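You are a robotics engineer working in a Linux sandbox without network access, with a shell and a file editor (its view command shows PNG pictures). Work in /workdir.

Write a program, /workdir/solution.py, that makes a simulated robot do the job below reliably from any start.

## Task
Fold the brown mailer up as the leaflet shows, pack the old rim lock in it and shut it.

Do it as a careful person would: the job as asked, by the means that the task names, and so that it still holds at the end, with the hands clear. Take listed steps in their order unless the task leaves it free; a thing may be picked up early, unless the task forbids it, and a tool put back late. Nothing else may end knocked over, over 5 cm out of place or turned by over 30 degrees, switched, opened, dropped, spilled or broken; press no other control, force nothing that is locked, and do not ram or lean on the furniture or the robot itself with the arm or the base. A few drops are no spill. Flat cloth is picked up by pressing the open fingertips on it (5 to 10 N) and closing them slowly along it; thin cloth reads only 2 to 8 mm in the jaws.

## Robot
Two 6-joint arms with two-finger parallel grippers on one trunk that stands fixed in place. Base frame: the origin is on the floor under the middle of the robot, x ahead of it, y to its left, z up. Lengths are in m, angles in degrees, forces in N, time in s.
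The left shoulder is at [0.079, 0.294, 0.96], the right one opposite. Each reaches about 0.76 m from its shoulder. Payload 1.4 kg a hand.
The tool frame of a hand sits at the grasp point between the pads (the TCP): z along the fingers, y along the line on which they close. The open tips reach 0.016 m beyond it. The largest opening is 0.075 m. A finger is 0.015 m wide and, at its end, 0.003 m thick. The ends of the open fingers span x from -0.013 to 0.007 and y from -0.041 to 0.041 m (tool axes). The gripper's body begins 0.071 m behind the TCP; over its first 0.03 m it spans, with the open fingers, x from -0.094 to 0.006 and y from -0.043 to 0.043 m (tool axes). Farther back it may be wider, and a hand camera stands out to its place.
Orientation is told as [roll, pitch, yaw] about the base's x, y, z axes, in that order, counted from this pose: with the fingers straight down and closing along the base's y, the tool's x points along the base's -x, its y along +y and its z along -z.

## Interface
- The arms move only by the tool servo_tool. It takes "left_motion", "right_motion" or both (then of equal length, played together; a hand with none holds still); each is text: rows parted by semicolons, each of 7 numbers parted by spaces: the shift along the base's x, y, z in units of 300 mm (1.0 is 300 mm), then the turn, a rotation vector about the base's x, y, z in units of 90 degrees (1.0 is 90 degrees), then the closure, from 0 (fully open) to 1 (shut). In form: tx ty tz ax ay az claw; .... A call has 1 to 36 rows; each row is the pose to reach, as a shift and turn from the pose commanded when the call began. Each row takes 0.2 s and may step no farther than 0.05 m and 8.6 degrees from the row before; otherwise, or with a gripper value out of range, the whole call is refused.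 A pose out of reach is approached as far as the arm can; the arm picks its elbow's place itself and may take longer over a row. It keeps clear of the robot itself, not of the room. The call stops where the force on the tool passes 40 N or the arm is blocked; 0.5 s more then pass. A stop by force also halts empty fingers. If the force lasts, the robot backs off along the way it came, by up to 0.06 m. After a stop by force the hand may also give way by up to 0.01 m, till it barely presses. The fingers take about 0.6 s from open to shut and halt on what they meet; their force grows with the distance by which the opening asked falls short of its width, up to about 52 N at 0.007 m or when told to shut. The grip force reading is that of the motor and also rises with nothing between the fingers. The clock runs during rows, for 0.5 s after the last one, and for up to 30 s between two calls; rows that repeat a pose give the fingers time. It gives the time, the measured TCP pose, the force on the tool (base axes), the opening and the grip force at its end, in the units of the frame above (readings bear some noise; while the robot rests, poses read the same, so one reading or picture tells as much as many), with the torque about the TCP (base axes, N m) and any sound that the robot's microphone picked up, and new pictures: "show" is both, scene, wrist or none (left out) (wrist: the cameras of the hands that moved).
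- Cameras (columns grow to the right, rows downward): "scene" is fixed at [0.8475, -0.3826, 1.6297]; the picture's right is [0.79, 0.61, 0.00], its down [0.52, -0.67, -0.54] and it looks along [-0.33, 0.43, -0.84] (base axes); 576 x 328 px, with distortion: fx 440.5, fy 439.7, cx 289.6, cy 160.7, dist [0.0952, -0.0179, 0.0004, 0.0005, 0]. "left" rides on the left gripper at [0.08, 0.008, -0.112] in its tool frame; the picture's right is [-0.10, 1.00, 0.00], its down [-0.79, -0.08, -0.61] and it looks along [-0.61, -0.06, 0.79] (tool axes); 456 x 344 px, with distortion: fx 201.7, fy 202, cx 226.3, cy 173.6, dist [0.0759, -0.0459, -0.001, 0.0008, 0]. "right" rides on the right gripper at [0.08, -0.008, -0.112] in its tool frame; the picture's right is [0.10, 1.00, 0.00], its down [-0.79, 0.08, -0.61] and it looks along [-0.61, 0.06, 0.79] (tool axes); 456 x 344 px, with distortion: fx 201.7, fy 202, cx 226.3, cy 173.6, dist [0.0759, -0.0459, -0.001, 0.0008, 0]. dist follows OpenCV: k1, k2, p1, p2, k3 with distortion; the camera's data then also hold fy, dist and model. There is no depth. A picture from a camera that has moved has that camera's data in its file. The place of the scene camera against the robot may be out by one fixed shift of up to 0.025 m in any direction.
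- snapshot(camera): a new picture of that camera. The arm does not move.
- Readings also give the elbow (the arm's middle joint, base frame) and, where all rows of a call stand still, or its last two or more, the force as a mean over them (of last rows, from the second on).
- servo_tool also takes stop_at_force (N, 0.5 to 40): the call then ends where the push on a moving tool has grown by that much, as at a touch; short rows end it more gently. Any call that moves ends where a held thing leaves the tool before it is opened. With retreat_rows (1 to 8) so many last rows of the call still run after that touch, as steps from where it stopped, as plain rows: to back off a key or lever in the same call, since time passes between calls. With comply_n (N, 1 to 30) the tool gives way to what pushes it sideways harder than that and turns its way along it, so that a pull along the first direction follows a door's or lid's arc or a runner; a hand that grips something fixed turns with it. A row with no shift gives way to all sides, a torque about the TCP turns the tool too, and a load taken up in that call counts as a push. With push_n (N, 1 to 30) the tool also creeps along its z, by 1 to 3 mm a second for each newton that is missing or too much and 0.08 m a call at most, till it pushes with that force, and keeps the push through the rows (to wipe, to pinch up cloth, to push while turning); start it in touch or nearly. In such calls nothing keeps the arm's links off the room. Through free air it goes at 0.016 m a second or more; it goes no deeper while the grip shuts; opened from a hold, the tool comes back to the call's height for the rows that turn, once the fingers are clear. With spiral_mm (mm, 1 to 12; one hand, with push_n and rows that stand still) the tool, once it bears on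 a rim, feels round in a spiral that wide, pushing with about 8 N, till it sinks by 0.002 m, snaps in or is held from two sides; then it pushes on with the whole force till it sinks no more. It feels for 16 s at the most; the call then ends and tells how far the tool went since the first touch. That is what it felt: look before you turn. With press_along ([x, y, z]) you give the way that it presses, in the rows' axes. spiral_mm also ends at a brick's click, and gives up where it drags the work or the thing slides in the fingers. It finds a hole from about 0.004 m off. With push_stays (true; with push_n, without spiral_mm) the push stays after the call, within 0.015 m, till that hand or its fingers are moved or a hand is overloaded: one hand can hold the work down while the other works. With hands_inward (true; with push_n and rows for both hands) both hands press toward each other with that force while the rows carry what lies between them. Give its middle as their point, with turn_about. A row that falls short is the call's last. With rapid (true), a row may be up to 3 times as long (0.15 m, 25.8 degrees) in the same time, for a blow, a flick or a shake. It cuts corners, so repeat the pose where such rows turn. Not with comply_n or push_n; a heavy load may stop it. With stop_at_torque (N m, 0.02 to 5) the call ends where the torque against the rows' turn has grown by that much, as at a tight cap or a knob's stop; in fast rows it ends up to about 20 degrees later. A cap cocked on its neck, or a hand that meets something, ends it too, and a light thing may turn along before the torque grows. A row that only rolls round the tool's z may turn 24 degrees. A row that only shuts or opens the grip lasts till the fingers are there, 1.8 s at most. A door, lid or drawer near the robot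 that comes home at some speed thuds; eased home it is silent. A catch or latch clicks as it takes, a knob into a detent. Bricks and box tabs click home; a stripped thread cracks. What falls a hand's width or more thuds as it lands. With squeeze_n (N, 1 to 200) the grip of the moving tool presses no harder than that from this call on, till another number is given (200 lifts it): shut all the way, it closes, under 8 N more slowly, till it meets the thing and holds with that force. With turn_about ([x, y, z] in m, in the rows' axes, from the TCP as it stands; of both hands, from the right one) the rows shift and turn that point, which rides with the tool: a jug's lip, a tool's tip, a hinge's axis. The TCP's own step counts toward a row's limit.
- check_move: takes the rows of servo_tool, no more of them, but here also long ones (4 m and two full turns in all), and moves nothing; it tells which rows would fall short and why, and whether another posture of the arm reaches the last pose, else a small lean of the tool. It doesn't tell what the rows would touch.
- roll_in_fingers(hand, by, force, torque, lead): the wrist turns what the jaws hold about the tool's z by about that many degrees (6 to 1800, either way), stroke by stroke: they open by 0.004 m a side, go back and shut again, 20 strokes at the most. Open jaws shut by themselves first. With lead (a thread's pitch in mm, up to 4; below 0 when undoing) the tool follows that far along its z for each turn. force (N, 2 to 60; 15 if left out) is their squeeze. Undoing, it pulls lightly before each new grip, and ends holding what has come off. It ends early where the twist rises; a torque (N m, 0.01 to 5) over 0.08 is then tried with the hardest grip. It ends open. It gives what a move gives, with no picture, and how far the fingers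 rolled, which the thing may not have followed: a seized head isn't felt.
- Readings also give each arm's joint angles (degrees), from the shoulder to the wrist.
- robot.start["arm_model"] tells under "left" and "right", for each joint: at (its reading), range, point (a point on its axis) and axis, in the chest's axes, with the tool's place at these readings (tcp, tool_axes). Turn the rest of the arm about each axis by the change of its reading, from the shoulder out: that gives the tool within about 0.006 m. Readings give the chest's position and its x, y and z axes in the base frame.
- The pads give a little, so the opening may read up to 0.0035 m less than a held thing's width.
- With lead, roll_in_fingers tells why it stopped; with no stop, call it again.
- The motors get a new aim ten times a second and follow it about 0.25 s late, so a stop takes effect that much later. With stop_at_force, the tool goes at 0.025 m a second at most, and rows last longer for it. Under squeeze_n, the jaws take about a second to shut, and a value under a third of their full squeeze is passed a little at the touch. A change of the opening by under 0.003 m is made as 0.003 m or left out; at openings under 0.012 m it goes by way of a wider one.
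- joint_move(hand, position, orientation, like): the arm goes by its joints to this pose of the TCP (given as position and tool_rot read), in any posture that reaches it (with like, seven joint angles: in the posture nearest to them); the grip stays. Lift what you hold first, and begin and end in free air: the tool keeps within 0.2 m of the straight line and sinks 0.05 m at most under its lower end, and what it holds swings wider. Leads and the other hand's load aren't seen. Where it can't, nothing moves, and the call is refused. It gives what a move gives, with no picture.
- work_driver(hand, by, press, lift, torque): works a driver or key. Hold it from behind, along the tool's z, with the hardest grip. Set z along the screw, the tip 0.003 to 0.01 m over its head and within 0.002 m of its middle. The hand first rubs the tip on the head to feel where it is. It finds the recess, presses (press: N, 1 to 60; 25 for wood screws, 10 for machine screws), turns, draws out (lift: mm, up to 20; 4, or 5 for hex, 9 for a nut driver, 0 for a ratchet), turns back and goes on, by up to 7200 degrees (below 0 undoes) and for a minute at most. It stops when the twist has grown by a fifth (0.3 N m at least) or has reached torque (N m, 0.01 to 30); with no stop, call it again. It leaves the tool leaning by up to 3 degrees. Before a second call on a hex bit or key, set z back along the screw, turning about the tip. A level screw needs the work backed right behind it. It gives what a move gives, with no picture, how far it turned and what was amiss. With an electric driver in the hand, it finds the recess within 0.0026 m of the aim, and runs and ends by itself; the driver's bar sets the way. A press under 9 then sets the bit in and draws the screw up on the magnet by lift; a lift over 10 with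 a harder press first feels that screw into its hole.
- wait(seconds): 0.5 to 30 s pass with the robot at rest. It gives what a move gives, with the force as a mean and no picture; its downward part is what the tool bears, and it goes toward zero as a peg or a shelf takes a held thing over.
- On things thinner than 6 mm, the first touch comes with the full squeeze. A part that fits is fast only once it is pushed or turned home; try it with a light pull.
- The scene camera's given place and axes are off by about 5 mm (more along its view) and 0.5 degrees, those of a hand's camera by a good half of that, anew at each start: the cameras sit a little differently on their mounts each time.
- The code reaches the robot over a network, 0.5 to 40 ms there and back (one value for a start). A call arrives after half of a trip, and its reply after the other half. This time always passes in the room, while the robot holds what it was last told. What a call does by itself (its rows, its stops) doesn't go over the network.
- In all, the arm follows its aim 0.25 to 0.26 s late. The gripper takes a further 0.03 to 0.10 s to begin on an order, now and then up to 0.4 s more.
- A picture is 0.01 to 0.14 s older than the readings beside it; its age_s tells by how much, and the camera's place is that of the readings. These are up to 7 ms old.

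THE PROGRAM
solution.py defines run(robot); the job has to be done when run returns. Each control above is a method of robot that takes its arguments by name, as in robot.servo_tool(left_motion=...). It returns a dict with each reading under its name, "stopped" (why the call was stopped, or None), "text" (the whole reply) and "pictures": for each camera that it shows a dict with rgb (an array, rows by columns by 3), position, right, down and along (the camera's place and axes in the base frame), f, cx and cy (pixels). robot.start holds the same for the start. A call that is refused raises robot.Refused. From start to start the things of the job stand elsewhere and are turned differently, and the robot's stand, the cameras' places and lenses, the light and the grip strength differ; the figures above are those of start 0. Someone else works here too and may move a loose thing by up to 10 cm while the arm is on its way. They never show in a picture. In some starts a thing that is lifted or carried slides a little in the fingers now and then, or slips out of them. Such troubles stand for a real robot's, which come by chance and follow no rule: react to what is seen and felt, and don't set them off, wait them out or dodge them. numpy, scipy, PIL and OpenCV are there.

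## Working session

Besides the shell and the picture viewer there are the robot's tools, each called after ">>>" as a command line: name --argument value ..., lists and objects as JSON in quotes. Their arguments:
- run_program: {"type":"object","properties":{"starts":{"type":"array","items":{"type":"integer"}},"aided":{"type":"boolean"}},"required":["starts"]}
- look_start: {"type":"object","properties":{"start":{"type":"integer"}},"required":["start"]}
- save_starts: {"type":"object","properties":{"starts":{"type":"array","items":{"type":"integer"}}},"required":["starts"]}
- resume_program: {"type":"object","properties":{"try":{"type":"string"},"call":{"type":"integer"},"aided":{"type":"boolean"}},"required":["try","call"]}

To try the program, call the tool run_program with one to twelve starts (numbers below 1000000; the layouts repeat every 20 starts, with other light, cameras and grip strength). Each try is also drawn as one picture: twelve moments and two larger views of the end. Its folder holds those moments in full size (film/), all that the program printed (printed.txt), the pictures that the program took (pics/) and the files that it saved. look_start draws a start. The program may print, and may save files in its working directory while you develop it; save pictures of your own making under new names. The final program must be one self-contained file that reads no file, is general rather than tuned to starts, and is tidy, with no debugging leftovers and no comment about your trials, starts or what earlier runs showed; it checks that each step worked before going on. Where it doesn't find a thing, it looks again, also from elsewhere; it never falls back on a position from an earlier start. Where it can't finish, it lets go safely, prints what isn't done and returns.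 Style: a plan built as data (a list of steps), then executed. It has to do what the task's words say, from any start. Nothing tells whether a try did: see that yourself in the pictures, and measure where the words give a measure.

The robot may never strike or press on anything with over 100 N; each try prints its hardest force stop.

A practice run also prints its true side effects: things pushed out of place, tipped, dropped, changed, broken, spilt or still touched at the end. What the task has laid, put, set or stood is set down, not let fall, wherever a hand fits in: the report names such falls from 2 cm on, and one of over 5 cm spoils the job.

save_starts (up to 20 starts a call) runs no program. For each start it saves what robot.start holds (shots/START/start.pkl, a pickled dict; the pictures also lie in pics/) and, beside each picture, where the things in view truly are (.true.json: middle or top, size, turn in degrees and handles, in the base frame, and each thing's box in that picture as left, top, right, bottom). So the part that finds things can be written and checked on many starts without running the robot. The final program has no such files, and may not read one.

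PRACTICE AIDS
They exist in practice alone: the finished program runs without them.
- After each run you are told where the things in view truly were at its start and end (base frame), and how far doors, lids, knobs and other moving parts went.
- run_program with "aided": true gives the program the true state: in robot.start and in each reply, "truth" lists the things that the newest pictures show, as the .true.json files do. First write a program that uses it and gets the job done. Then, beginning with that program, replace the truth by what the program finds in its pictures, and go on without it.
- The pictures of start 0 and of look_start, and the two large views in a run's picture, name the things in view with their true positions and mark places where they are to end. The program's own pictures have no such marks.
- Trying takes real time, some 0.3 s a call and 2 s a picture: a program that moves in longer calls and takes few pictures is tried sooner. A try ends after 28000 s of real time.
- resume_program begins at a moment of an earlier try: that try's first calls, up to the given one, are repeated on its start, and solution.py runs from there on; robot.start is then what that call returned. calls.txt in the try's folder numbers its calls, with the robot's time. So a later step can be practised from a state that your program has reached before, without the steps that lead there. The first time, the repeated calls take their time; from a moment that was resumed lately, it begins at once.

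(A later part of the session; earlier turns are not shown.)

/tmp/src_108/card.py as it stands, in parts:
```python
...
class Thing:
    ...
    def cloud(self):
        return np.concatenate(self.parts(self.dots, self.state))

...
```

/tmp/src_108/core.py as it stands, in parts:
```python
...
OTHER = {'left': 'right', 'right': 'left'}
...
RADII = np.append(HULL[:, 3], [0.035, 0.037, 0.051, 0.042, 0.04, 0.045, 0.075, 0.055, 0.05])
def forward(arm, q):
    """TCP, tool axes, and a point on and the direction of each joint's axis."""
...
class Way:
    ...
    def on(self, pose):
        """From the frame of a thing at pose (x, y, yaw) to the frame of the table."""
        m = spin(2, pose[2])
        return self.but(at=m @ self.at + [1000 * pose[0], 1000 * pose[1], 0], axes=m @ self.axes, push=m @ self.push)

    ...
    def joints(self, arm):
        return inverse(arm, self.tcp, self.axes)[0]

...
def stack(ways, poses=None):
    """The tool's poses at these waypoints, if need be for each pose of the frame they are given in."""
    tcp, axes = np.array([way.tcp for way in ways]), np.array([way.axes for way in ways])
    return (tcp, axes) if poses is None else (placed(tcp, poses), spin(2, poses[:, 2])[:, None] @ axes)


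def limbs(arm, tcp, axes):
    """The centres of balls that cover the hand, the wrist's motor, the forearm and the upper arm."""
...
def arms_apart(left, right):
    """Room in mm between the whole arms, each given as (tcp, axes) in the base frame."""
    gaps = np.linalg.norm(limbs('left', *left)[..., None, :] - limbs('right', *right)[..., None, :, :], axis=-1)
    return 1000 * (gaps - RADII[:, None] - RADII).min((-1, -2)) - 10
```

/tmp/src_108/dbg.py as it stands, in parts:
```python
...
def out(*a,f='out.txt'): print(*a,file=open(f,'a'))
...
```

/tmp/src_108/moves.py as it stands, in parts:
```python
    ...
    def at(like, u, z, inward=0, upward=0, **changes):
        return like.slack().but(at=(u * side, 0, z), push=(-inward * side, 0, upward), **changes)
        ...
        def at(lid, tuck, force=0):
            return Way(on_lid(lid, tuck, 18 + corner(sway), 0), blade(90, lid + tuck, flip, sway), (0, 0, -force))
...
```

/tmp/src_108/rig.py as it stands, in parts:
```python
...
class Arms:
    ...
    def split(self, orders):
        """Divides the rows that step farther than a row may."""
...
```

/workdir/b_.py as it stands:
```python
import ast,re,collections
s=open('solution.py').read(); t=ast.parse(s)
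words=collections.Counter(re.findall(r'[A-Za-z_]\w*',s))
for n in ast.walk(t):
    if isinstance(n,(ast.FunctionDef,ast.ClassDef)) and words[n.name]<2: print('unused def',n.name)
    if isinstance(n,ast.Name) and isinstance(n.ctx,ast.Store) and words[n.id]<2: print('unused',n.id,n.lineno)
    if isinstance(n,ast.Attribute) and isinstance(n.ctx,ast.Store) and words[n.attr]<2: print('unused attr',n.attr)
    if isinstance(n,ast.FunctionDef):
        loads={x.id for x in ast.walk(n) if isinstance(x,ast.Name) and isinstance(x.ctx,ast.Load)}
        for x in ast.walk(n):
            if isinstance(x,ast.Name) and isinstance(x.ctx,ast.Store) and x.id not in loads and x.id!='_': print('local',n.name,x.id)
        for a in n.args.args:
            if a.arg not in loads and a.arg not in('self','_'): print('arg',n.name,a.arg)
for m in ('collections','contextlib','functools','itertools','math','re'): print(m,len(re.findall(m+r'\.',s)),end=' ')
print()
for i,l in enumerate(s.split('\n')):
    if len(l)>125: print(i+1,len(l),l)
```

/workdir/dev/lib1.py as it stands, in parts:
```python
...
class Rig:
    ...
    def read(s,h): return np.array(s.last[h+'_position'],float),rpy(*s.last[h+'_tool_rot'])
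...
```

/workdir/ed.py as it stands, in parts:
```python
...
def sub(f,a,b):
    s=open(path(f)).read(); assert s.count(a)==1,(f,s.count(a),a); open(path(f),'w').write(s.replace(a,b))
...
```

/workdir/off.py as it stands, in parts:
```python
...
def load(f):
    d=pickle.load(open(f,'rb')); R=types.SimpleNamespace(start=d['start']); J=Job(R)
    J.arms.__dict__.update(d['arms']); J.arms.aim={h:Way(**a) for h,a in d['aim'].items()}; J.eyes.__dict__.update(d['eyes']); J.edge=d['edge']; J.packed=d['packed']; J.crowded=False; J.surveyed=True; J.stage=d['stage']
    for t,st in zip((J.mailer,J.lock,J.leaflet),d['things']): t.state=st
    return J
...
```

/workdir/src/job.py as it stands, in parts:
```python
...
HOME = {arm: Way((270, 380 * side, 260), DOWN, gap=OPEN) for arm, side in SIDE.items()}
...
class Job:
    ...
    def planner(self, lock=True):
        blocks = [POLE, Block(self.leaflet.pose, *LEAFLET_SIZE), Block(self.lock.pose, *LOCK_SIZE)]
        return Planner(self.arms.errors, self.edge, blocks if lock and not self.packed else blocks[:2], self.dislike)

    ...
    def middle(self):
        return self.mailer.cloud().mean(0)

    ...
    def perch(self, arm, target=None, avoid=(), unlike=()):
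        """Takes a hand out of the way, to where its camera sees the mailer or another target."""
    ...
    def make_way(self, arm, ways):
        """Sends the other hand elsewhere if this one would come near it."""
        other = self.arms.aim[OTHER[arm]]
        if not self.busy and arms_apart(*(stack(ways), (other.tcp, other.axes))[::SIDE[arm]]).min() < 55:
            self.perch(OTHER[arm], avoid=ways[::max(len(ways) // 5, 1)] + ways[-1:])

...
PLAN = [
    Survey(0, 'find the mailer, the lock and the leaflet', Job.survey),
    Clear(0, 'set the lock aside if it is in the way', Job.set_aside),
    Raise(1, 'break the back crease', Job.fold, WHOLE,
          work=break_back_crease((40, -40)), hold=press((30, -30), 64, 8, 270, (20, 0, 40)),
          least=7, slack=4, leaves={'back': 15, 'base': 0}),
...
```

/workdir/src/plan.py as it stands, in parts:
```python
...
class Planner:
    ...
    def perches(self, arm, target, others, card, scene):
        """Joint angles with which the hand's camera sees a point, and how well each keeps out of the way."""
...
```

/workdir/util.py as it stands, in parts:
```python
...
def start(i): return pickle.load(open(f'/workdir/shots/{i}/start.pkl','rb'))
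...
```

```bash
cd /workdir && grep -l "meet the other arm" runs/1[01]*/out.txt; cat src/dbg.py | head -120
```

```text
runs/100_start114/out.txt
runs/110_start433/out.txt
runs/111_start441/out.txt


import pickle, os, time, traceback
TN={'front':'front wall','back':'back wall','lid':'lid','tuck':'tuck flap'}
for sd in SIDE: TN.update({sd+' '+a:sd+' '+b for a,b in (('front ear','front ear'),('back ear','back ear'),('outer','outer wall'),('top','wall top'),('inner','inner wall'),('wing','lid wing'))})
AB={k:({'base':'tilt'}.get(k,k[:2]) if ' ' not in k else ''.join(w[0] for w in k.split())) for k in list(TN)+['base']}
class Spy:
    def __init__(s,robot,n=0): s.r=robot; s.n=n; s.start=robot.start; s.Refused=robot.Refused; s.T={}; s.t=0; s.note(robot.start)
    def note(s,r):
        s.now={t['name'].replace('brown mailer ',''):t for t in r.get('truth',[])}; s.T.update(s.now); s.t=r.get('time',s.t)
    def __getattr__(s,name):
        def f(**k):
            s.n+=1; r=getattr(s.r,name)(**k); s.note(r); return r
        return f
def fv(x): return '('+' '.join('%.0f'%y for y in np.round(x)+0)+')'
def out(*a,f='out.txt'): print(*a,file=open(f,'a'))
def patch(J):
    R=J.robot; A=J.arms; J.log=[]
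    def tp():
        m=R.T.get('brown mailer'); return np.array([*m['centre'][:2],m['yaw']]) if m else J.mailer.pose
    def ta():
        a={k:R.now[n]['now'] for k,n in TN.items() if n in R.now and 'now' in R.now[n]}
        if 'brown mailer' in R.now: a['base']=R.now['brown mailer'].get('tilt',0)
        return a
    def both_out(*a): out(*a); out(*a,f='trace.txt')
    J.out=both_out; prev={}
    send=A.send
    def send2(o,l,k):
        try: return send(o,l,k)
        finally:
            p=tp(); M=spin(2,-p[2]); c=np.array([*p[:2]*1000,0]); a=ta(); ch={k:v for k,v in a.items() if abs(v-prev.get(k,0))>=2}; prev.update(ch)
            s='  %d t%.0f box%s'%(R.n,R.t,fv(p*[1000,1000,1]))
            for h in o:
                w=A.where(h); s+=' |%s%s e%s w%.0f'%(h[0],fv(M@(w.at-c)),fv(M@(w.at-A.aim[h].at)),A.width(h))
            lk=R.now.get('old rim lock')
            if lk and math.dist(lk['centre'],prev.get('lk',(0,0,0)))>.004: prev['lk']=lk['centre']; both_out('    %d lock at'%R.n,fv(np.array(lk['centre'])*1000),lk['yaw'])
            s+=' '+' '.join('%s=%.0f'%(AB[k],v) for k,v in ch.items()); out(s,f='trace.txt')
            for line in A.last['text'].split('\n'):
                if 'heard' in line or 'stopped' in line: both_out('    %d'%R.n,line[:90])
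                elif 'out of reach' in line: both_out('    %d'%R.n,line.replace('hand out of reach, approached as far as the arm can','')[:90],*[fv(A.last[h+'_joint angles']) for h in SIDE])
    A.send=send2
    go=A.go
    def go2(paths,**k):
        paths={h:[w] if isinstance(w,Way) else list(w) for h,w in paths.items()}
        if not FINE or k.get('step',30)>20: return go(paths,**k)
        for i in range(max(map(len,paths.values()))): go({h:w[min(i,len(w)-1)] for h,w in paths.items()},**k)
    A.go=go2
    def wrap_(name,after):
        fn=getattr(J,name)
        def g(*a,**k):
            r=fn(*a,**k); after(r,*a,**k); return r
        setattr(J,name,g)
    view=J.eyes.view; seen=[]
    def view2(c):
        v=view(c); v.call=R.n; seen.append(v); return v
    J.eyes.view=view2
    def shot(views,tag):
        ims=[]
        for v in views:
            im=np.clip((v.picture['rgb']/255.)**.8*255,0,255).astype(np.uint8); im[v.hidden>0]=im[v.hidden>0]*[.8,.8,.8]+[0,0,30]
            for t,c in zip((J.mailer,J.lock,J.leaflet),((0,255,0),(0,255,255),(255,0,255))):
                for f in t.shown():
                    p=v.project(f)
                    if np.isfinite(p).all(): cv2.polylines(im,[(16*p.clip(-9999,9999)).astype(np.int32)],True,c,1,cv2.LINE_AA,4)
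            ims.append(cv2.copyMakeBorder(im,0,344-im.shape[0],0,0,0))
        os.makedirs('looks',exist_ok=True); cv2.imwrite('looks/%04d%s.jpg'%(R.n,tag),np.hstack(ims)[...,::-1])
    look=J.look
    def look2(*a,**k):
        rec=dict(before=J.mailer.state.copy(),errors=J.eyes.errors.copy(),sureness=J.eyes.sureness.copy(),a=[list(x) for x in a],k=k,last={k:v for k,v in A.last.items() if k not in('pictures','text')},edge=J.edge,leaflet=J.leaflet.state.copy(),lock=J.lock.state.copy()); del seen[:]
        try: return look(*a,**k)
        finally:
            p=tp(); e=J.mailer.pose-p; an=ta(); rec.update(after=J.mailer.state.copy(),calls=[(v.camera,v.call) for v in seen],true=p,angles=an); J.log.append(rec); shot(seen,'')
            bad=' '.join('%s %.0f/%.0f'%(AB[k],J.mailer[k],v) for k,v in an.items() if abs(J.mailer[k]-v)>8)
            err=np.r_[(spin(2,-p[2])@e)[:2]*1000,wrap(e[2])]; line='   look %d err%s cov%.2f %s'%(R.n,fv(err),np.median(cover(seen,'brown',J.mailer) or [1]),bad)
            (both_out if bad or abs(err).max()>4.5 else lambda x:out(x,f='trace.txt'))(line)
    J.look=look2
    def lock_err(r,views,*a):
        t=R.T.get('old rim lock'); shot(views[-3:],'L')
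        both_out('   lock %d %s cov%.2f'%(R.n,r,max(cover(views,'iron',J.lock,J.leaflet.shown()+J.mailer.shown()[1:]),default=0)),fv(np.r_[(J.lock.pose[:2]-t['centre'][:2])*1000,(J.lock.pose[2]-t['yaw']+90)%180-90]) if t else '')
    wrap_('spot_lock',lock_err); wrap_('stroke',lambda r,*a:out('   stroke miss %.0f'%r,f='trace.txt'))
    wrap_('carry',lambda r,o,route,end:both_out(' carried %s %d to%s miss%s'%('+'.join(h+fv(x.ways[-1].at) for h,x in o.items()),len(route),fv(end*[1000,1000,1]),fv(np.r_[(tp()-end)[:2]*1000,wrap(tp()[2]-end[2])]))))
    wrap_('station',lambda r,steps:both_out(' > %s: %s m%.0f opt %d/%s'%(r[0].name,r[1],r[0].rank(J,J.mailer.pose[None])[0,1],r[0].work.index(r[2]),r[3] and r[0].hold.index(r[3]))))
    wrap_('survey',lambda r:both_out('survey t%.0f'%R.t,J.edge.round(3),J.leaflet.pose.round(2),'\n',J.eyes.errors.round(1).tolist()))
    def seat():
        m,l=R.T['brown mailer'],R.T['old rim lock']; return fv((spin(2,-m['yaw'])@(np.array(l['centre'])-m['centre']))*1000)+'%.0f'%wrap(l['yaw']-m['yaw'])
    wrap_('shift_lock',lambda r,arm,put,shift:both_out('  shifted by %.0f'%shift)); J.seat=seat
    att=J.attempt
    def att2(plan,steps,again):
        pickle.dump(dict(n=R.n,arms={k:getattr(A,k) for k in('errors','heading','command','clicks','adrift')},aim={h:a.__dict__ for h,a in A.aim.items()},eyes={k:getattr(J.eyes,k) for k in('errors','sureness','mounts')},things=[t.state for t in(J.mailer,J.lock,J.leaflet)],edge=J.edge,packed=J.packed,crowded=J.crowded,stage=J.stage,doubted=[PLAN.index(k) for k in J.doubted],played={PLAN.index(k):v for k,v in J.played.items()},dislike={(i,j):J.dislike[o] for i,p in enumerate(PLAN) for j,o in enumerate(p.work) if J.dislike[o]},start=R.start,T=R.T),open('m%d.pkl'%R.n,'wb'))
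        both_out('MARK %d t%.0f stage %d'%(R.n,R.t,steps[0].stage)); J.packed and steps[0].stage in(8,10) and both_out('  seat',seat()); pickle.dump(J.log,open('log.pkl','wb'))
        J.count=getattr(J,'count',0)+1
        if R.t>LIMIT or steps[0].stage>UPTO or J.count>COUNT: raise KeyboardInterrupt
        try: att(plan,steps,again)
        except Trouble as e: both_out('TROUBLE %d'%R.n,e); raise
    J.attempt=att2
def run(robot):
    spy=Spy(robot); d=None
    for f in STATES:
        x=pickle.load(open(f,'rb'))
        if np.allclose(x['start']['chest position'],robot.start['chest position'],atol=1) and len(STATES)==1: d=x
    if d: spy.start=dict(robot.start,pictures=d['start']['pictures']); spy.n=d['n']; spy.T={**d['T'],**spy.T}
    J=Job(spy); t0=time.time()
    if d:
        J.arms.__dict__.update(d['arms']); J.arms.aim={h:Way(**a) for h,a in d['aim'].items()}; J.eyes.__dict__.update(d['eyes']); J.edge=d['edge']; J.packed=d['packed']; J.crowded=d.get('crowded'); J.surveyed=True
        J.stage=d.get('stage',int(os.environ.get('X',STAGE))); J.doubted={PLAN[k] for k in d.get('doubted',[])}; J.played.update({PLAN[k]:v for k,v in d.get('played',{}).items()}); J.dislike.update({PLAN[i].work[j]:v for (i,j),v in d.get('dislike',{}).items()})
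        for t,st in zip((J.mailer,J.lock,J.leaflet),d['things']): t.state=st
    patch(J)
    try:
        J.work_off(PLAN)
    except Trouble as e: J.out('TROUBLE',e)
    except KeyboardInterrupt: pass
    except Exception: J.out('\n'.join(traceback.format_exc().split('\n')[-8:]))
    pickle.dump(J.log,open('log.pkl','wb'))
    J.out('END t%.0f real%.0f'%(spy.t,time.time()-t0),[s.name for s in PLAN if not s.is_done(J)][:2],' '.join('%s%.0f'%(AB[k],spy.T[n]['now']) for k,n in TN.items() if n in spy.T and 'now' in spy.T[n] and abs(spy.T[n]['now']-90)>6))
```

```bash
cd /workdir && cat > c_.py <<'E'
import re,glob,numpy as np
exec(open('src/core.py').read())
seen=set()
for f in glob.glob('runs/*/out.txt'):
    for l in open(f):
        if 'meet the other arm' in l:
            m=re.findall(r'\(([-\d ]+)\)',l)
            if len(m)<2: continue
            ql,qr=[np.delete(np.array(x.split(),float),2) for x in m[-2:]]
            key=(f,tuple((ql//5)),tuple(qr//5))
            if key in seen: continue
            seen.add(key)
            L,R=forward('left',ql)[:2],forward('right',qr)[:2]
            g=np.linalg.norm(limbs('left',*L)[:,None]-limbs('right',*R)[None],axis=-1)-RADII[:,None]-RADII
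            i,j=np.unravel_index(g.argmin(),g.shape)
            print(f[5:18],ql,qr,'%.0f'%arms_apart(L,R),i,j)
E
python c_.py | tail -30
```

```text
100_start114/ [ -5.  26. 133.  10.  72.  10.] [ 64.  43.  52.  47. 112.  59.] 14 17 11
100_start114/ [ -5.  26. 133.  10.  72.  10.] [ 65.  42.  55.  43. 112.  58.] 8 17 11
100_start114/ [ -5.  26. 133.  10.  72.   9.] [ 65.  45.  53.  48. 111.  58.] 10 17 11
111_start441/ [ 37.  25.  93.  68. 118.  31.] [ 57.  -8. 121.  20.  88. -92.] 24 6 0
111_start441/ [ 37.  25.  93.  68. 118.  30.] [ 56.  -6. 120.  19.  88. -93.] 18 6 1
091_start28/o [-11.  20. 104.  50.  97.  41.] [ 75.  33.  91.  18. 118. 107.] 35 19 7
091_start28/o [-11.  19. 104.  49.  97.  40.] [ 76.  33.  92.  18. 121. 108.] 42 19 7
091_start28/o [-11.  19. 104.  50.  97.  40.] [ 76.  33.  92.  19. 121. 108.] 44 19 11
091_start28/o [-12.  19. 105.  49.  97.  40.] [ 75.  34.  91.  19. 121. 108.] 46 19 7
085_start28/o [ 39.  48.  82.  88. 128.  65.] [ 30.   4. 106.  43.  69.  38.] 24 13 3
110_start433/ [ 17.  36. 110.  26.  82. -51.] [ 68.  60.  68.  13.  93. -51.] 30 10 10
080_start27/o [59. 60. 48. 62. 88. -6.] [ 28. -30. 120.  65.  76.  32.] -1 13 3
```

```bash
cd /workdir && cat off.py; ls runs/111_start441/*.pkl | tail -8; sed -n 80,110p runs/111_start441/out.txt | cut -c1-150
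```

```text
import glob,pickle,re,sys,types,numpy as np,time
import solution as S
from solution import *
def load(f):
    d=pickle.load(open(f,'rb')); R=types.SimpleNamespace(start=d['start']); J=Job(R)
    J.arms.__dict__.update(d['arms']); J.arms.aim={h:Way(**a) for h,a in d['aim'].items()}; J.eyes.__dict__.update(d['eyes']); J.edge=d['edge']; J.packed=d['packed']; J.crowded=False; J.surveyed=True; J.stage=d['stage']
    for t,st in zip((J.mailer,J.lock,J.leaflet),d['things']): t.state=st
    return J
def marks(stage,pat=('09[6-9]*','10*','1[1-9]*')):
    seen={}
    for d in sorted(sum((glob.glob('runs/'+p) for p in pat),[])):
        try: t=open(d+'/out.txt').read()
        except: continue
        m=re.search(r'MARK (\d+) t\d+ stage %d\n'%stage,t)
        if m: seen[int(d.split('start')[1])%20]=d+'/m%s.pkl'%m.group(1)
    return dict(sorted(seen.items()))
runs/111_start441/m635.pkl
runs/111_start441/m65.pkl
runs/111_start441/m691.pkl
runs/111_start441/m732.pkl
runs/111_start441/m752.pkl
runs/111_start441/m775.pkl
runs/111_start441/m826.pkl
runs/111_start441/m89.pkl
   look 639 err(3 1 0) cov0.98 lfe 68/89
    644 lock at (375 277 754) -69.0
 carried left(-45 -50 31) 12 to(372 291 -249) miss(5 -6 0)
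 > fold the left wing in: right m25 opt 0/3
MARK 691 t1077 stage 9
    700 lock at (375 250 753) -10.0
 carried left(25 -50 31) 5 to(376 258 -189) miss(-7 -1 0)
 > fold the tuck flap: left m25 opt 4/0
    720 lock at (376 256 753) -11.0
MARK 732 t1138 stage 10
  seat (-7 3 12)179
 > shut the lid: left m25 opt 4/None
    738 left : row 4 (row 4: the arm would meet the other arm; short by 0.004 m and 0.0 degrees) (37 25 0 93 68 118 31) (57 -8 0 121 20 88 -92)
    739 left : row 1 (row 1: the arm would meet the other arm; short by 0.013 m and 0.0 degrees) (37 25 0 93 68 118 31) (57 -8 0 121 20 88 -92)
    740 left : row 1 (row 1: the arm would meet the other arm; short by 0.015 m and 0.0 degrees) (37 25 0 93 68 118 31) (57 -8 0 121 20 88 -92)
    741 left : row 1 (row 1: the arm would meet the other arm; short by 0.016 m and 0.0 degrees) (37 25 0 93 68 118 31) (57 -8 0 121 20 88 -92)
    742 left : row 1 (row 1: the arm would meet the other arm; short by 0.016 m and 0.0 degrees) (37 25 0 93 68 118 31) (57 -8 0 121 20 88 -92)
    743 left : row 1 (row 1: the arm would meet the other arm; short by 0.016 m and 0.0 degrees) (37 25 0 93 68 118 31) (57 -8 0 121 20 88 -92)
TROUBLE 743 the lid did not follow
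    748 left : row 1 (row 1: the arm would meet the other arm; short by 0.023 m and 0.0 degrees) (37 25 0 93 68 118 31) (57 -8 0 121 20 88 -92)
    749 left : row 1 (row 1: the arm would meet the other arm; short by 0.035 m and 0.0 degrees) (37 25 0 93 68 118 31) (57 -8 0 121 20 88 -92)
MARK 752 t1168 stage 10
  seat (-7 3 12)179
 > shut the lid: left m25 opt 4/None
    761 left : row 4 (row 4: the arm would meet the other arm; short by 0.005 m and 0.0 degrees) (37 25 0 93 68 118 30) (56 -6 0 120 19 88 -93)
    762 left : row 1 (row 1: the arm would meet the other arm; short by 0.014 m and 0.0 degrees) (37 25 0 93 68 118 30) (56 -6 0 120 19 88 -93)
    763 left : row 1 (row 1: the arm would meet the other arm; short by 0.015 m and 0.0 degrees) (37 25 0 93 68 118 30) (56 -6 0 120 19 88 -93)
    764 left : row 1 (row 1: the arm would meet the other arm; short by 0.015 m and 0.0 degrees) (37 25 0 93 68 118 30) (56 -6 0 120 19 88 -93)
    765 left : row 1 (row 1: the arm would meet the other arm; short by 0.014 m and 0.0 degrees) (37 25 0 93 68 118 30) (56 -6 0 120 19 88 -93)
    766 left : row 1 (row 1: the arm would meet the other arm; short by 0.014 m and 0.0 degrees) (37 25 0 93 68 118 30) (56 -6 0 120 19 88 -93)
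TROUBLE 766 the lid did not follow
```

```bash
cd /workdir && cat > c_.py <<'E'
from off import *
J=load('runs/111_start441/m732.pkl')
step=[s for s in PLAN if s.stage==10][0]; work=step.work[4]
ways=[w.on(J.mailer.pose) for w in work.ways]
o=J.arms.aim['right']
print(len(ways), o.joints('right').round(), arms_apart(stack(ways),(o.tcp,o.axes)).round())
for name,avoid in (('sub',ways[::max(len(ways)//5,1)]+ways[-1:]),('all',ways)):
    others=stack([J.arms.aim['left'],*avoid]); scene=np.array(J.robot.start['pictures']['scene']['position'])
    q,score=J.planner().perches('right',J.middle(),others,J.mailer.cloud(),scene)
    score-=np.abs(q-o.joints('right')).max(1)/6
    print(name,len(q))
    for k in np.argsort(-score)[:8]:
        print(q[k].round(),score[k].round(),arms_apart(stack(ways),forward('right',q[k])[:2]).min().round())
for w in work.ways: print(w.at.round(),w.push.round(),w.insist,w.gap)
E
python c_.py
```

```text
18 [ 36.   8. 103.  38.  55.  46.] [-10. -13.  28.  62.  77.  89. 103. 121. 174. 204. 236. 261. 270. 236.
 224. 223. 228. 223.]
sub 1
[ 56.  -7. 121.  21.  87. -93.] -44.0 19.0
all 0
[  0.  78. 210.] [0. 0. 0.] 0 39
[  0.  78. 160.] [0. 0. 0.] 1 39
[  0.  40. 160.] [ 0. -1. -0.] 0 39
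[  0.  10. 160.] [ 0. -1. -0.] 0 39
[  0.   6. 150.] [ 0. -1. -2.] 0 39
[  0.   4. 141.] [ 0. -0. -3.] 0 39
[  0.   3. 132.] [ 0.  0. -4.] 0 39
[  0.   1. 122.] [ 0.  0. -4.] 4 36.190021414573415
[  0. -13. 111.] [ 0. -0. -4.] 4 36.190021414573415
[  0. -24.  97.] [ 0. -0. -4.] 4 36.190021414573415
[  0. -32.  80.] [ 0. -0. -4.] 4 36.190021414573415
[  0. -37.  65.] [ 0. -0. -4.] 4 36.190021414573415
[  0. -38.  50.] [ 0.  0. -3.] 4 36.190021414573415
[  0. -14.  72.] [ 0. -1. -3.] 0.0 48
[  0. -17.  60.] [ 0. -1. -4.] 0.0 55
[  0. -18.  51.] [ 0. -0. -6.] 0.0 55
[  0. -18.  76.] [0. 0. 0.] 0.0 55
[  0. -18. 131.] [0. 0. 0.] 0.0 55
```

```bash
cd /workdir && cat > a_.py <<'E'
from ed import *
sub('job',"self.perch(OTHER[arm], avoid=ways[::max(len(ways) // 5, 1)] + ways[-1:])","self.perch(OTHER[arm], avoid=ways)")
E
python a_.py && ./b.sh final && python b_.py; cat > c_.py <<'E'
from off import *
J=load('runs/111_start441/m732.pkl')
step=[s for s in PLAN if s.stage==10][0]; work=step.work[4]
ways=[w.on(J.mailer.pose) for w in work.ways]
t=time.time()
others=stack([J.arms.aim['left'],*ways]); scene=np.array(J.robot.start['pictures']['scene']['position'])
q,score=J.planner().perches('right',J.middle(),others,J.mailer.cloud(),scene); print(time.time()-t)
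h=HOME['right']; print(arms_apart(stack(ways),(h.tcp,h.axes)).round())
E
python c_.py; cat src/moves.py
```

```text
unused def __getitem__
unused def __setitem__
arg pack step
arg fetch step
arg press step
collections 3 contextlib 6 functools 1 itertools 15 math 11 re 16 
0.06987738609313965
[323. 322. 366. 391. 397. 402. 408. 414. 435. 456. 482. 508. 524. 470.
 466. 468. 464. 459.]


# ---------------------------------------------------------------- the hands' moves, in the mailer's frame

FLIPS = (1, -1)
SET, AJAR = 6.0, -16
SWEEPS = [(180, 45, 1, 15), (160, 45, 1, 0), (200, 45, 1, 30), (180, 45, -1, 30), (135, 45, 1, -15)]
SWEPT = (0, 35, 65, 95, 115)


def lifted(way, by=70):
    return way.slack().by(0, 0, by)


def lift_edge(u, hinge, radius, angles, axes, moment=190, depth=10, insist=0):
    """The flat of the fingers carries the free edge of a panel up, as it turns about a crease along u."""
    return [Way((u, hinge - radius * c + depth, radius * s - 5 - 1.3 * depth), axes, np.array([0, s, c]) * moment / radius,
                insist=insist) for c, s in zip(*cs(angles))]


def push_round(u, hinge, radius, angles, axes, moment=190, height=1.5, insist=0):
    """The fingertips push a panel round a crease along u."""
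    return [Way((u, hinge - radius * c - 4 * s, height + radius * s - 4 * c), axes, np.array([0, s, c]) * moment / radius,
                insist=insist) for c, s in zip(*cs(angles))]


def eased(ways):
    """Back along these waypoints, just clear of the card as it springs after the fingers."""
    return [way.slack().by(*unit(way.push) * -8) for way in ways[::-1]]


def pin(way, force, cost, **keeps):
    return Option([lifted(way, 90), lifted(way, 12), way, way.but(push=(0, 0, -force))], cost, **keeps)


def press(places, v, force, toward, leans, sways=(10, 30, -15)):
    """Ways to pin the card to the table with the fingertips, their flat lying along the creases."""
    return [pin(Way((u, v, 3), blade(toward, lean, flip, sway)), force, abs(sway - 10) / 20 + k, base=0)
            for u in places for k, lean in enumerate(leans) for flip in FLIPS for sway in sways]


def fingertip(u, v, z=3):
    """Ways to press on a level panel with the shut fingers."""
    return [pin(Way((u, v, z), hand(camera, sway, camera + 180)), 8, abs(sway - 15) / 10)
            for camera in range(0, 360, 45) for sway in (10, 25, 38, -15)]


def slides():
    """One hand only shifts the flat blank; it takes two, far apart, to turn it. It lags behind the fingers."""
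    left, right, lid, middle = fingertip(-120, 0), fingertip(120, 0), fingertip(0, 160), fingertip(0, 0)
    pairs = (left, right), (lid, right), (left, lid), (lid, middle), (middle, lid)
    return ([Grasp({arm: options}, 2, False, (0.78, 0.78, 1)) for arm in SIDE for options in (middle, lid)]
            + [Grasp(dict(zip(SIDE, pair)), 2 + k, True, (0.75, 0.75, 0.62)) for k, pair in enumerate(pairs)])


def pinch(places, force=0, lowest=15, v=FRONT - 5):
    """Ways to take the front wall between the fingers and to hold it upright, pressing down with a force."""
    options = []
    for u, flip, (sway, z) in itertools.product(places, FLIPS, ((10, 15), (30, 15), (-10, 15), (-20, 28), (42, 28))):
        z = max(z, lowest)
        breadth = (48 - z) * np.tan(np.radians([-max(sway, 0), 45 - sway])) + (-7, 5)
        if np.abs(u + flip * breadth).max() < 74:
            way = Way((u, v, z), blade(90, 0, flip, sway))
            wide, cost = way.but(gap=OPEN), abs(sway - 15) / 10 + (z - lowest) / 3
            options.append(Option([wide.by(0, 0, 90 - z), wide, way, way.but(push=(0, 0, -force))], cost, front=90))
    return options


def tows(lowest, v):
    return [Grasp({arm: [option]}, option.cost) for arm in SIDE for option in pinch((25, -25, 45, -45), 0, lowest, v)]


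def front_grips(side, force=6):
    """Pinches that leave one side of the mailer free."""
    return pinch((-25 * side, -44 * side, -58 * side), force)


def tipped(way, side, angle=13):
    return way.slack().about((-END * side, 0, 0), (0, -angle * side, 0))


def tipping_grips(side):
    options = front_grips(side, 10)
    for option in options:
        option.keys.append(tipped(option.ways[-1], side))
    return options


def from_below(places):
    """The ways in under the front wall, where it overhangs the table's edge."""
    for u, lean, flip, sway in itertools.product(places, (45, 32), FLIPS, (10, 25, -10, -25, 32)):
        axes, cost = blade(90, lean, flip, sway), abs(sway - 10) / 20 + (45 - lean) / 2
        above = Way((u, -111, 50), blade(90, 20, flip, sway))
        yield u, [above, above.by(0, 0, -68), Way((u, -90, -20), axes)], axes, cost


def break_back_crease(places):
    options = []
    for u, ways, axes, cost in from_below(places):
        up = lift_edge(u, BACK, 146.5, (10, 20, 31), axes) + lift_edge(u, BACK, 146.5, [46], axes, insist=5)
        options.append(Option(ways + up + eased(up[:3]) + [ways[0].by(0, 0, -35), ways[0]], cost))
    return options


def raise_front_wall(places):
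    options = []
    for u, ways, axes, cost in from_below(places):
        over = push_round(u, FRONT, 37, (55, 75, 95, 115), axes, insist=7)
        ways += lift_edge(u, FRONT, 47.5, (10, 25), axes) + lift_edge(u, FRONT, 47.5, [42], axes, insist=5)
        ways += over[:-1] + [over[-1].but(stay=3)] + eased(over[:-1])
        options.append(Option(ways + [Way((u, -95, 35), axes), Way((u, -100, 70), axes)], cost))
        options[-1].keys.append(over[0].but(push=1.8 * over[0].push))
    return options


def back_wall(places):
    """The fingers first swing the lid up by its edge, then come in low behind it and push the wall far past square."""
    options = []
    for u, lean, flip, sway in itertools.product(places, (45, 30), FLIPS, (10, 30, -15)):
        axes = blade(90, lean, flip, sway)
        low, up = Way((u, -260, 13), axes), push_round(u, FRONT, 165, (78, 95, 112), axes)
        over = push_round(u, FRONT, 44, (65, 90, 112, 132, 150, 169), axes, insist=18)
        steep = low.but(axes=blade(90, 15, flip, sway))
        ways = [steep.by(0, -5, 97), steep, low.by(0, 14, -8), low.by(0, 36, -9)]
        ways += [*lift_edge(u, FRONT, 185, (14, 30, 47, 62), axes), *up, *eased(up[:2])]
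        ways += [low.by(0, 70, 110), low.by(0, 45, 0), low.by(0, 160, 3), *over[:-1], over[-1].but(stay=2 * SET)]
        ways += [*eased(over[2:5]), Way((u, -70, 60), axes), Way((u, -115, 110), axes), Way((u, -135, 210), axes)]
        options.append(Option(ways, (45 - lean) / 10 + abs(sway - 10) / 20).mirror(y=-1))
        options[-1].keys += options[-1].ways[2:4]
    return options


def sweep(axes, start, angles, force=1.5, insist=0, reach=32):
    """The shut fingers sweep a flap round an upright crease at the front right, far past square, so that it stays in."""
    ways = [Way(start, axes).by(50, 0, 60), Way(start, axes)]
    for angle, c, s in zip(angles, *cs(angles)):
        way = Way((85 + min(32 * c, reach), FRONT + 32 * s, 16), axes, np.array([-s, c, 0]) * force, insist=insist)
        ways.append(way.slack() if angle < 0 else way)
    return ways[:-1] + [ways[-1].but(insist=4, stay=SET), ways[-2].slack().by(25, -5, 45), ways[-2].slack().by(80, 0, 85)]


def front_ear(side):
    shapes = SWEEPS + [(180, 30, 1, 15), (160, 30, 1, 0), (135, 30, 1, -15), (200, 30, 1, 22)]
    return [Option(sweep(blade(*shape), (112, -90, 16), (-45, *SWEPT, 138)), k / 4).mirror(side)
            for k, shape in enumerate(shapes)]


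def back_sweeps(last, reach=32):
    """Sweeps that are held to their arc, so that the fingers do not slide along the flap into its crease."""
    return [sweep(blade(*shape), (100, -108, 16), (-72, -40, *SWEPT, last), 2.3, 3.5, reach)
            for shape in SWEEPS + [(200, 45, -1, 15)]]


def back_ear(side):
    """The sweep bends the back wall outward, where its ears would prop the side walls, so it is pushed upright again."""
    options = []
    for cost, ways in zip((0, 0.25, 0.5, 6, 1, 0.75), back_sweeps(137)):
        behind, round_back = ways[1].but(at=(80, FRONT - 30, 16)), [way.slack() for way in ways[-4:2:-1]]
        against = behind.but(at=(78, FRONT - 5, 16), push=(0, 2.5, 0))
        options.append(Option(ways[:-2] + round_back + [behind, *[against] * 3, behind, ways[0]], cost).mirror(side, -1))
    return options


def side_wall(side):
    """The fingers raise a side flap, roll its inner wall over, and squeeze the two walls together."""
    options = []
    for lean, sway in itertools.product((45, 30), (30, 20, 40)):
        def axes(now):
            return blade(90, now, 1, sway)
        ways = [Way((-15, -235, 80), axes(lean)), Way((-15, -215, 20), axes(lean)), Way((-15, -163, 15), axes(lean))]
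        ways += lift_edge(0, -END, 102, (35, 50, 65), axes(lean), 110, 18)
        ways += push_round(0, -END, 86, (80, 92), axes(30), 110)
        for way, gap in zip(push_round(0, -END, 38, (120, 150, 180), axes(20), 110, 49.7), (0, 30, 52)):
            ways.append(way.but(gap=gap, finger=1))
        last = ways[-1]
        ways += [last.but(at=(0, -54, 36), axes=axes(10), push=(0, -2, -3)),
                 last.but(at=(0, -60, 20), axes=axes(0), push=(0, -2.5, -2))]
        ways.append(Way((0, -85, 24), axes(0)))
        options.append(Option([way.on((0, 0, 90)) for way in ways], (45 - lean) / 10 + abs(sway - 30) / 10).mirror(side))
        options[-1].keys.append(lifted(options[-1].ways[-1], 60))
    return options


def second_roll(ways, side):
    """A side flap that has been bent is raised by its outer wall, and the fingers come round to take it from outside."""
    def at(like, u, z, inward=0, upward=0, **changes):
        return like.slack().but(at=(u * side, 0, z), push=(-inward * side, 0, upward), **changes)
    wide = ways[6].but(gap=60, finger=-ways[-2].finger)
    under = [at(ways[2], 132, 14), at(ways[2], 122, 20, 3, 4, insist=4), at(ways[2], 110, 32, 4, 2.5, insist=4),
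             at(ways[6], 92, 38, 5, insist=4), at(ways[6], 88, 60, 2)]
    around = [ways[8].slack(), at(ways[6], 150, 85), at(wide, 145, 20), at(wide, 115, 28, 2, 1),
              at(wide, 94, 33, 3, insist=3)]
    narrow = [way.but(gap=gap) for way, gap in zip(ways[-4:], (46, 40, 34, 0))]
    return ways[:2] + under + ways[7:10] + around + narrow


def lock_grasp(flip, sway, floor=(0, 0, 0), gap=OPEN):
    """Down onto the lock from above, the fingers closing across its width."""
    way = Way(floor, blade(90, 0, flip, sway), gap=gap).by(0, 0, 4)
    return Option([way.by(0, 0, 75), way.by(0, 0, 30), way], abs(sway - 15) / 10)


def loaded(way):
    return way.but(gap=0, push=(0, 0, LOCK_WEIGHT))


def lid_pinch(places, force=6):
    """Ways to take the lid between the fingers from above, where it leans back, and to hold it upright."""
    options = []
    for u, flip, sway in itertools.product(places, FLIPS, (10, 30, -10)):
        way = Way((u, BACK, 126), blade(90, 0, flip, sway))
        wide = [swung(way.but(gap=OPEN).by(0, 0, up), AJAR) for up in (92, 3)]
        options.append(Option(wide + [way, way.but(push=(0, 0, -force))], abs(sway - 15) / 10, lid=0))
    return options


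def swung(way, degrees):
    """A waypoint moved forward round the lid's crease, without turning the hand."""
    return way.but(at=way.about(HINGE, (degrees, 0, 0)).at)


def wing(side):
    """Like the sweep of a back ear, higher up and nearer to the crease."""
    return [Option([way.by(-8, 0, 90) for way in ways], k / 4).mirror(side, -1)
            for k, ways in enumerate(back_sweeps(132, 26))]


def on_lid(lid, tuck, along, out):
    """The point `along` the tuck flap from its crease (below 0: along the lid) and `out` from its middle plane."""
    (c, s), (fc, fs) = cs(lid), cs(lid + tuck * (along > 0))
    return np.array([0, BACK - 95.5 * s - along * fs + out * fc, 49.5 + 95.5 * c + along * fc + out * fs])


def corner(sway):
    """How far a fingertip's corner reaches beyond its middle."""
    return 7.5 * abs(cs(sway)[1])


def kink_tuck():
    """The fingers take the tuck flap and turn it forward.

    Pressed down and leaning back, the lid keeps the tray from tipping."""
    options = []
    for flip, sway in itertools.product(FLIPS, (10, 25, -10, 40)):
        def at(lid, tuck, force=0):
            return Way(on_lid(lid, tuck, 18 + corner(sway), 0), blade(90, lid + tuck, flip, sway), (0, 0, -force))
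        wide, last = at(0, 0).but(gap=OPEN), at(-16, 66).but(gap=36)
        ways = [wide.by(0, 0, 50), wide, at(0, 0), at(-14, 5, 3), at(-28, 22, 6), at(-37, 52, 7), at(-35, 86, 8),
                at(-33, 114, 8).but(insist=1, stay=3), at(-27, 92, 5), at(-16, 66), last, last.by(*last.axes[:, 2] * -50)]
        options.append(Option(ways, abs(sway - 15) / 10))
    return options


def steadying():
    """Ways to keep the tray from sliding back: the shut fingers stand against its back wall, or press on a side wall."""
    stops = [Way((u, BACK + 3, 1), blade(270, lean, flip, sway))
             for u in (0, 35, -35) for lean in (20, 40) for flip in FLIPS for sway in (10, 35, -15)]
    tops = [Way((END - 2, -15, 51), hand(toward + camera, lean, toward)).mirror(side)
            for side in HALVES.values() for toward in (180, 135, 100) for camera in (0, 90, 180, 270) for lean in (25, 42)]
    return [Option([way.by(0, 14, 90), way.by(0, 14, 5), way.by(0, 0, 4), way.but(push=(0, 0, -12))], abs(way.at[0]) / 10)
            for way in stops] + [pin(way, 9, 4) for way in tops]


def shut_lid(start=0, fold=118, places=(0,)):
    """One finger brings the lid forward from its `start` angle while the other folds the tuck flap.

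    Astride both, they lead the flap in behind the front wall."""
    options = []
    for u, flip, sway in itertools.product(places, FLIPS, (10, 25, -10, 40)):
        def astride(lid, tuck, lean, inward=0.0, onward=0.0):
            lid, lean = np.add((lid, lean), start * (1 - lid / 70))
            point, (c, s), (fc, fs) = on_lid(lid, tuck, 33, 1.5), cs(lean), cs(tuck)
            push = inward * unit(HINGE - point) + onward * (1 - start / 50) * unit(on_lid(lid + 1, tuck, 33, 1.5) - point)
            gap = (1.5 + 33 * fs - 1.5 * fc) / cs(lid - lean)[0]
            return Way(point - corner(sway) * np.array([0, s, -c]), blade(90, lean, flip, sway), push, gap, -flip,
                       insist=4 * (tuck > 110 - start))

        def behind(lid, lean, gap, force, depth=28):
            c, s = cs(lid)
            return Way(on_lid(lid, 0, -depth, 1.5), blade(90, lean, flip, sway), (0, -force * c, -force * s), gap, flip)
        over, last = astride(6, 61, -30, 0, 1.3).but(gap=39), behind(90, 0, 55, 0)
        first, second = (over.by(*spin(0, start) @ (0, back, 0)) for back in (68, 30))
        ways = [lifted(first, 50), first.slack().but(insist=1), second, over]
        ways += [astride(*line).but(gap=39)
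                 for line in ((7, 78, -27, 2, 1.5), (8, 92, -24, 3, 1.6), (10, 106, -20, 3.6, 1.7))]
        ways += [astride(lid, fold, lid - 30, inward, onward) for lid, inward, onward
                 in ((14, 3.4, 1.9), (26, 2.4, 2.6), (38, 1.5, 3.4), (50, 0.9, 3.9), (60, 0.5, 3.9), (70, 0.3, 3.1))]
        ways += [behind(72, 5, 48, 3), behind(82, 0, 55, 4), behind(90, 0, 55, 6), last.by(0, 0, 25), last.by(0, 0, 80)]
        options.append(Option([way.by(u, 0, 0) for way in ways], abs(sway - 15) / 10 + abs(u) / 10))
        options[-1].keys += options[-1].ways[-6:-2]
    return options
```

>>> run_program --starts '[500,501,502,503,504,505,506,507,508,509]'

```text
start 500: the program ran to its end; ended at 1111 s after 737 calls; force stops 0; side effects: none; picture: runs/112_start500/film.png
truly, at the start (base frame, m): brown mailer middle [0.443, 0.029, 0.741], turned -53.0 degrees; old rim lock middle [0.684, -0.074, 0.75], turned -79.0 degrees; brown mailer inside top [0.447, 0.031, 0.743], turned -53.0 degrees; brown mailer left front ear middle [0.322, 0.07, 0.741], turned to -0.0 degrees (shut 90.0, open 0.0); brown mailer left wall top middle [0.36, 0.14, 0.741], turned to -0.0 degrees (shut 90.0, open 0.0); brown mailer left inner wall middle [0.344, 0.162, 0.741], turned to 0.0 degrees (shut 90.0, open 0.0); brown mailer left outer wall middle [0.376, 0.119, 0.741], turned to -0.0 degrees (shut 90.0, open 0.0); brown mailer right front ear middle [0.449, -0.1, 0.741], turned to -0.0 degrees (shut 90.0, open 0.0); brown mailer left back ear middle [0.438, 0.157, 0.741], turned to 0.0 degrees (shut 90.0, open 0.0); brown mailer front wall middle [0.385, -0.015, 0.741], turned to 0.0 degrees (shut 90.0, open 0.0); brown mailer right outer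 wall middle [0.511, -0.062, 0.741], turned to -0.0 degrees (shut 90.0, open 0.0); brown mailer right wall top middle [0.527, -0.083, 0.741], turned to 0.0 degrees (shut 90.0, open 0.0); brown mailer right inner wall middle [0.543, -0.105, 0.741], turned to 0.0 degrees (shut 90.0, open 0.0); brown mailer back wall middle [0.502, 0.073, 0.741], turned to -0.0 degrees (shut 90.0, open 0.0); brown mailer left lid wing middle [0.504, 0.192, 0.741], turned to 0.0 degrees (shut 90.0, open 0.0); brown mailer lid middle [0.56, 0.116, 0.741], turned to -0.0 degrees (shut 90.0, open 0.0)
truly, at the end (base frame, m): brown mailer middle [0.4, 0.222, 0.741], turned 153.0 degrees; brown mailer inside top [0.398, 0.219, 0.743], turned 153.0 degrees; brown mailer right wall top middle [0.324, 0.261, 0.789], turned to 89.3 degrees (shut 90.0, open 0.0); brown mailer right lid wing middle [0.331, 0.257, 0.77], turned to 88.6 degrees (shut 90.0, open 0.0); brown mailer lid middle [0.399, 0.222, 0.787], turned to 91.4 degrees (shut 90.0, open 0.0); brown mailer right inner wall middle [0.327, 0.26, 0.766], turned to 89.9 degrees (shut 90.0, open 0.0); brown mailer right outer wall middle [0.321, 0.263, 0.766], turned to 89.4 degrees (shut 90.0, open 0.0); brown mailer front wall middle [0.422, 0.266, 0.765], turned to 89.1 degrees (shut 90.0, open 0.0); brown mailer tuck flap middle [0.421, 0.264, 0.764], turned to 88.0 degrees (shut 90.0, open 0.0); brown mailer back wall middle [0.377, 0.179, 0.766], turned to 91.4 degrees (shut 90.0, open 0.0); brown mailer left wall top middle [0.475, 0.183, 0.789], turned to 94.0 degrees (shut 90.0, open 0.0); brown mailer left lid wing middle [0.468, 0.186, 0.77], turned to 88.6 degrees (shut 90.0, open 0.0); brown mailer left inner wall middle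 [0.472, 0.185, 0.766], turned to 85.1 degrees (shut 90.0, open 0.0); brown mailer left outer wall middle [0.478, 0.181, 0.766], turned to 89.4 degrees (shut 90.0, open 0.0)
truly, parts that move: brown mailer left front ear turns from 90 (shut) to 0 (open) degrees: -0 at the start, -0 to 157 on the way, 89.4 at the end; brown mailer left wall top turns from 90 (shut) to 0 (open) degrees: -0 at the start, -0 to 96.6 on the way, 94 at the end; brown mailer left inner wall turns from 90 (shut) to 0 (open) degrees: 0 at the start, 0 to 111.6 on the way, 85.1 at the end; brown mailer left outer wall turns from 90 (shut) to 0 (open) degrees: -0 at the start, -0 to 90.3 on the way, 89.4 at the end; brown mailer right front ear turns from 90 (shut) to 0 (open) degrees: -0 at the start, -0 to 156.2 on the way, 89.4 at the end; brown mailer left back ear turns from 90 (shut) to 0 (open) degrees: 0 at the start, -77.2 to 156.7 on the way, 89.4 at the end; brown mailer front wall turns from 90 (shut) to 0 (open) degrees: 0 at the start, 0 to 113.1 on the way, 89.1 at the end; brown mailer right outer wall turns from 90 (shut) to 0 (open) degrees: -0 at the start, -0 to 90.5 on the way, 89.4 at the end
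The lock is packed and the mailer is shut.

start 501: the program ran to its end; ended at 1196 s after 787 calls; force stops 0; side effects: none; picture: runs/112_start501/film.png
truly, at the start (base frame, m): brown mailer middle [0.336, 0.317, 0.741], turned -9.0 degrees; old rim lock middle [0.599, 0.351, 0.75], turned -3.0 degrees; brown mailer inside top [0.336, 0.321, 0.743], turned -9.0 degrees; brown mailer left back ear middle [0.242, 0.405, 0.741], turned to 0.0 degrees (shut 90.0, open 0.0); brown mailer back wall middle [0.347, 0.39, 0.741], turned to -0.0 degrees (shut 90.0, open 0.0); brown mailer left outer wall middle [0.225, 0.334, 0.741], turned to -0.0 degrees (shut 90.0, open 0.0); brown mailer left lid wing middle [0.265, 0.476, 0.741], turned to 0.0 degrees (shut 90.0, open 0.0); brown mailer left wall top middle [0.198, 0.338, 0.741], turned to -0.0 degrees (shut 90.0, open 0.0); brown mailer lid middle [0.358, 0.461, 0.741], turned to -0.0 degrees (shut 90.0, open 0.0); brown mailer left inner wall middle [0.171, 0.342, 0.741], turned to 0.0 degrees (shut 90.0, open 0.0); brown mailer left front ear middle [0.22, 0.262, 0.741], turned to -0.0 degrees (shut 90.0, open 0.0); brown mailer front wall middle [0.325, 0.245, 0.741], turned to 0.0 degrees (shut 90.0, open 0.0); brown mailer tuck flap middle [0.368, 0.529, 0.741], turned to -0.0 degrees (shut 90.0, open 0.0); brown mailer right back ear middle [0.451, 0.373, 0.741], turned to 0.0 degrees (shut 90.0, open 0.0); brown mailer right lid wing middle [0.451, 0.448, 0.741], turned to 0.0 degrees (shut 90.0, open 0.0); brown mailer right outer wall middle [0.447, 0.301, 0.741], turned to -0.0 degrees (shut 90.0, open 0.0)
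truly, at the end (base frame, m): brown mailer middle [0.375, 0.225, 0.741], turned -86.0 degrees; old rim lock middle [0.599, 0.351, 0.75], turned -3.0 degrees; brown mailer inside top [0.379, 0.226, 0.743], turned -86.0 degrees; brown mailer left lid wing middle [0.44, 0.325, 0.833], turned to -1.1 degrees (shut 90.0, open 0.0); brown mailer left wall top middle [0.368, 0.31, 0.79], turned to 85.6 degrees (shut 90.0, open 0.0); brown mailer right lid wing middle [0.454, 0.137, 0.833], turned to 0.0 degrees (shut 90.0, open 0.0); brown mailer tuck flap middle [0.477, 0.233, 0.893], turned to -0.6 degrees (shut 90.0, open 0.0); brown mailer left outer wall middle [0.368, 0.314, 0.766], turned to 89.4 degrees (shut 90.0, open 0.0); brown mailer left inner wall middle [0.368, 0.307, 0.767], turned to 93.6 degrees (shut 90.0, open 0.0); brown mailer lid middle [0.447, 0.231, 0.832], turned to -25.1 degrees (shut 90.0, open 0.0); brown mailer right front ear middle [0.353, 0.138, 0.764], turned to 88.5 degrees (shut 90.0, open 0.0); brown mailer right back ear middle [0.41, 0.142, 0.765], turned to 88.0 degrees (shut 90.0, open 0.0); brown mailer right inner wall middle [0.386, 0.079, 0.762], turned to 51.4 degrees (shut 90.0, open 0.0); brown mailer front wall middle [0.326, 0.222, 0.765], turned to 90.4 degrees (shut 90.0, open 0.0); brown mailer back wall middle [0.425, 0.229, 0.766], turned to 88.5 degrees (shut 90.0, open 0.0); brown mailer right outer wall middle [0.383, 0.113, 0.739], turned to -6.6 degrees (shut 90.0, open 0.0)
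truly, parts that move: brown mailer left back ear turns from 90 (shut) to 0 (open) degrees: 0 at the start, -78.9 to 152.8 on the way, 89.4 at the end; brown mailer back wall turns from 90 (shut) to 0 (open) degrees: -0 at the start, -0 to 160.8 on the way, 88.5 at the end; brown mailer left outer wall turns from 90 (shut) to 0 (open) degrees: -0 at the start, -0 to 90 on the way, 89.4 at the end; brown mailer left lid wing turns from 90 (shut) to 0 (open) degrees: 0 at the start, -1.2 to 0 on the way, -1.1 at the end; brown mailer left wall top turns from 90 (shut) to 0 (open) degrees: -0 at the start, -1 to 98 on the way, 85.6 at the end; brown mailer lid turns from 90 (shut) to 0 (open) degrees: -0 at the start, -48.9 to 5.3 on the way, -25.1 at the end; brown mailer left inner wall turns from 90 (shut) to 0 (open) degrees: 0 at the start, -1.1 to 110.9 on the way, 93.6 at the end; brown mailer left front ear turns from 90 (shut) to 0 (open) degrees: -0 at the start, -0 to 156.7 on the way, 89.4 at the end
roll the left side wall over: a pose was out of reach
roll the left side wall over: the side wall is not between the fingers
roll the right side wall over: the side wall is not between the fingers
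roll the right side wall over: the side wall is not between the fingers
roll the right side wall over: the side wall is not between the fingers
roll the right side wall over: the side wall is not between the fingers
roll the right side wall over: the side wall is not between the fingers
roll the right side wall over: the side wall is not between the fingers
roll the right side wall over: the side wall is not between the fingers
roll the right side wall over: the side wall is not between the fingers
roll the right side wall over: the side wall is not between the fingers
Not done: roll the right side wall over, pack the lock, fold the left wing in, fold the right wing in, fold the tuck flap, shut the lid, press the lid home

start 502: the program ran to its end; ended at 947 s after 642 calls; force stops 0; side effects: none; picture: runs/112_start502/film.png
truly, at the start (base frame, m): brown mailer middle [0.259, 0.288, 0.741], turned -19.0 degrees; old rim lock middle [0.532, 0.282, 0.75], turned 160.0 degrees; brown mailer inside top [0.261, 0.291, 0.743], turned -19.0 degrees; brown mailer lid middle [0.308, 0.425, 0.741], turned to -0.0 degrees (shut 90.0, open 0.0); brown mailer back wall middle [0.284, 0.357, 0.741], turned to -0.0 degrees (shut 90.0, open 0.0); brown mailer left lid wing middle [0.219, 0.457, 0.741], turned to 0.0 degrees (shut 90.0, open 0.0); brown mailer left back ear middle [0.183, 0.391, 0.741], turned to 0.0 degrees (shut 90.0, open 0.0); brown mailer tuck flap middle [0.331, 0.489, 0.741], turned to -0.0 degrees (shut 90.0, open 0.0); brown mailer left outer wall middle [0.153, 0.325, 0.741], turned to -0.0 degrees (shut 90.0, open 0.0); brown mailer right lid wing middle [0.397, 0.394, 0.741], turned to 0.0 degrees (shut 90.0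, open 0.0); brown mailer right back ear middle [0.383, 0.32, 0.741], turned to 0.0 degrees (shut 90.0, open 0.0); brown mailer left wall top middle [0.127, 0.334, 0.741], turned to -0.0 degrees (shut 90.0, open 0.0); mailer leaflet middle [0.258, 0.642, 0.873], turned -6.0 degrees; brown mailer left inner wall middle [0.102, 0.343, 0.741], turned to 0.0 degrees (shut 90.0, open 0.0); brown mailer right outer wall middle [0.365, 0.25, 0.741], turned to -0.0 degrees (shut 90.0, open 0.0); brown mailer front wall middle [0.235, 0.219, 0.741], turned to 0.0 degrees (shut 90.0, open 0.0)
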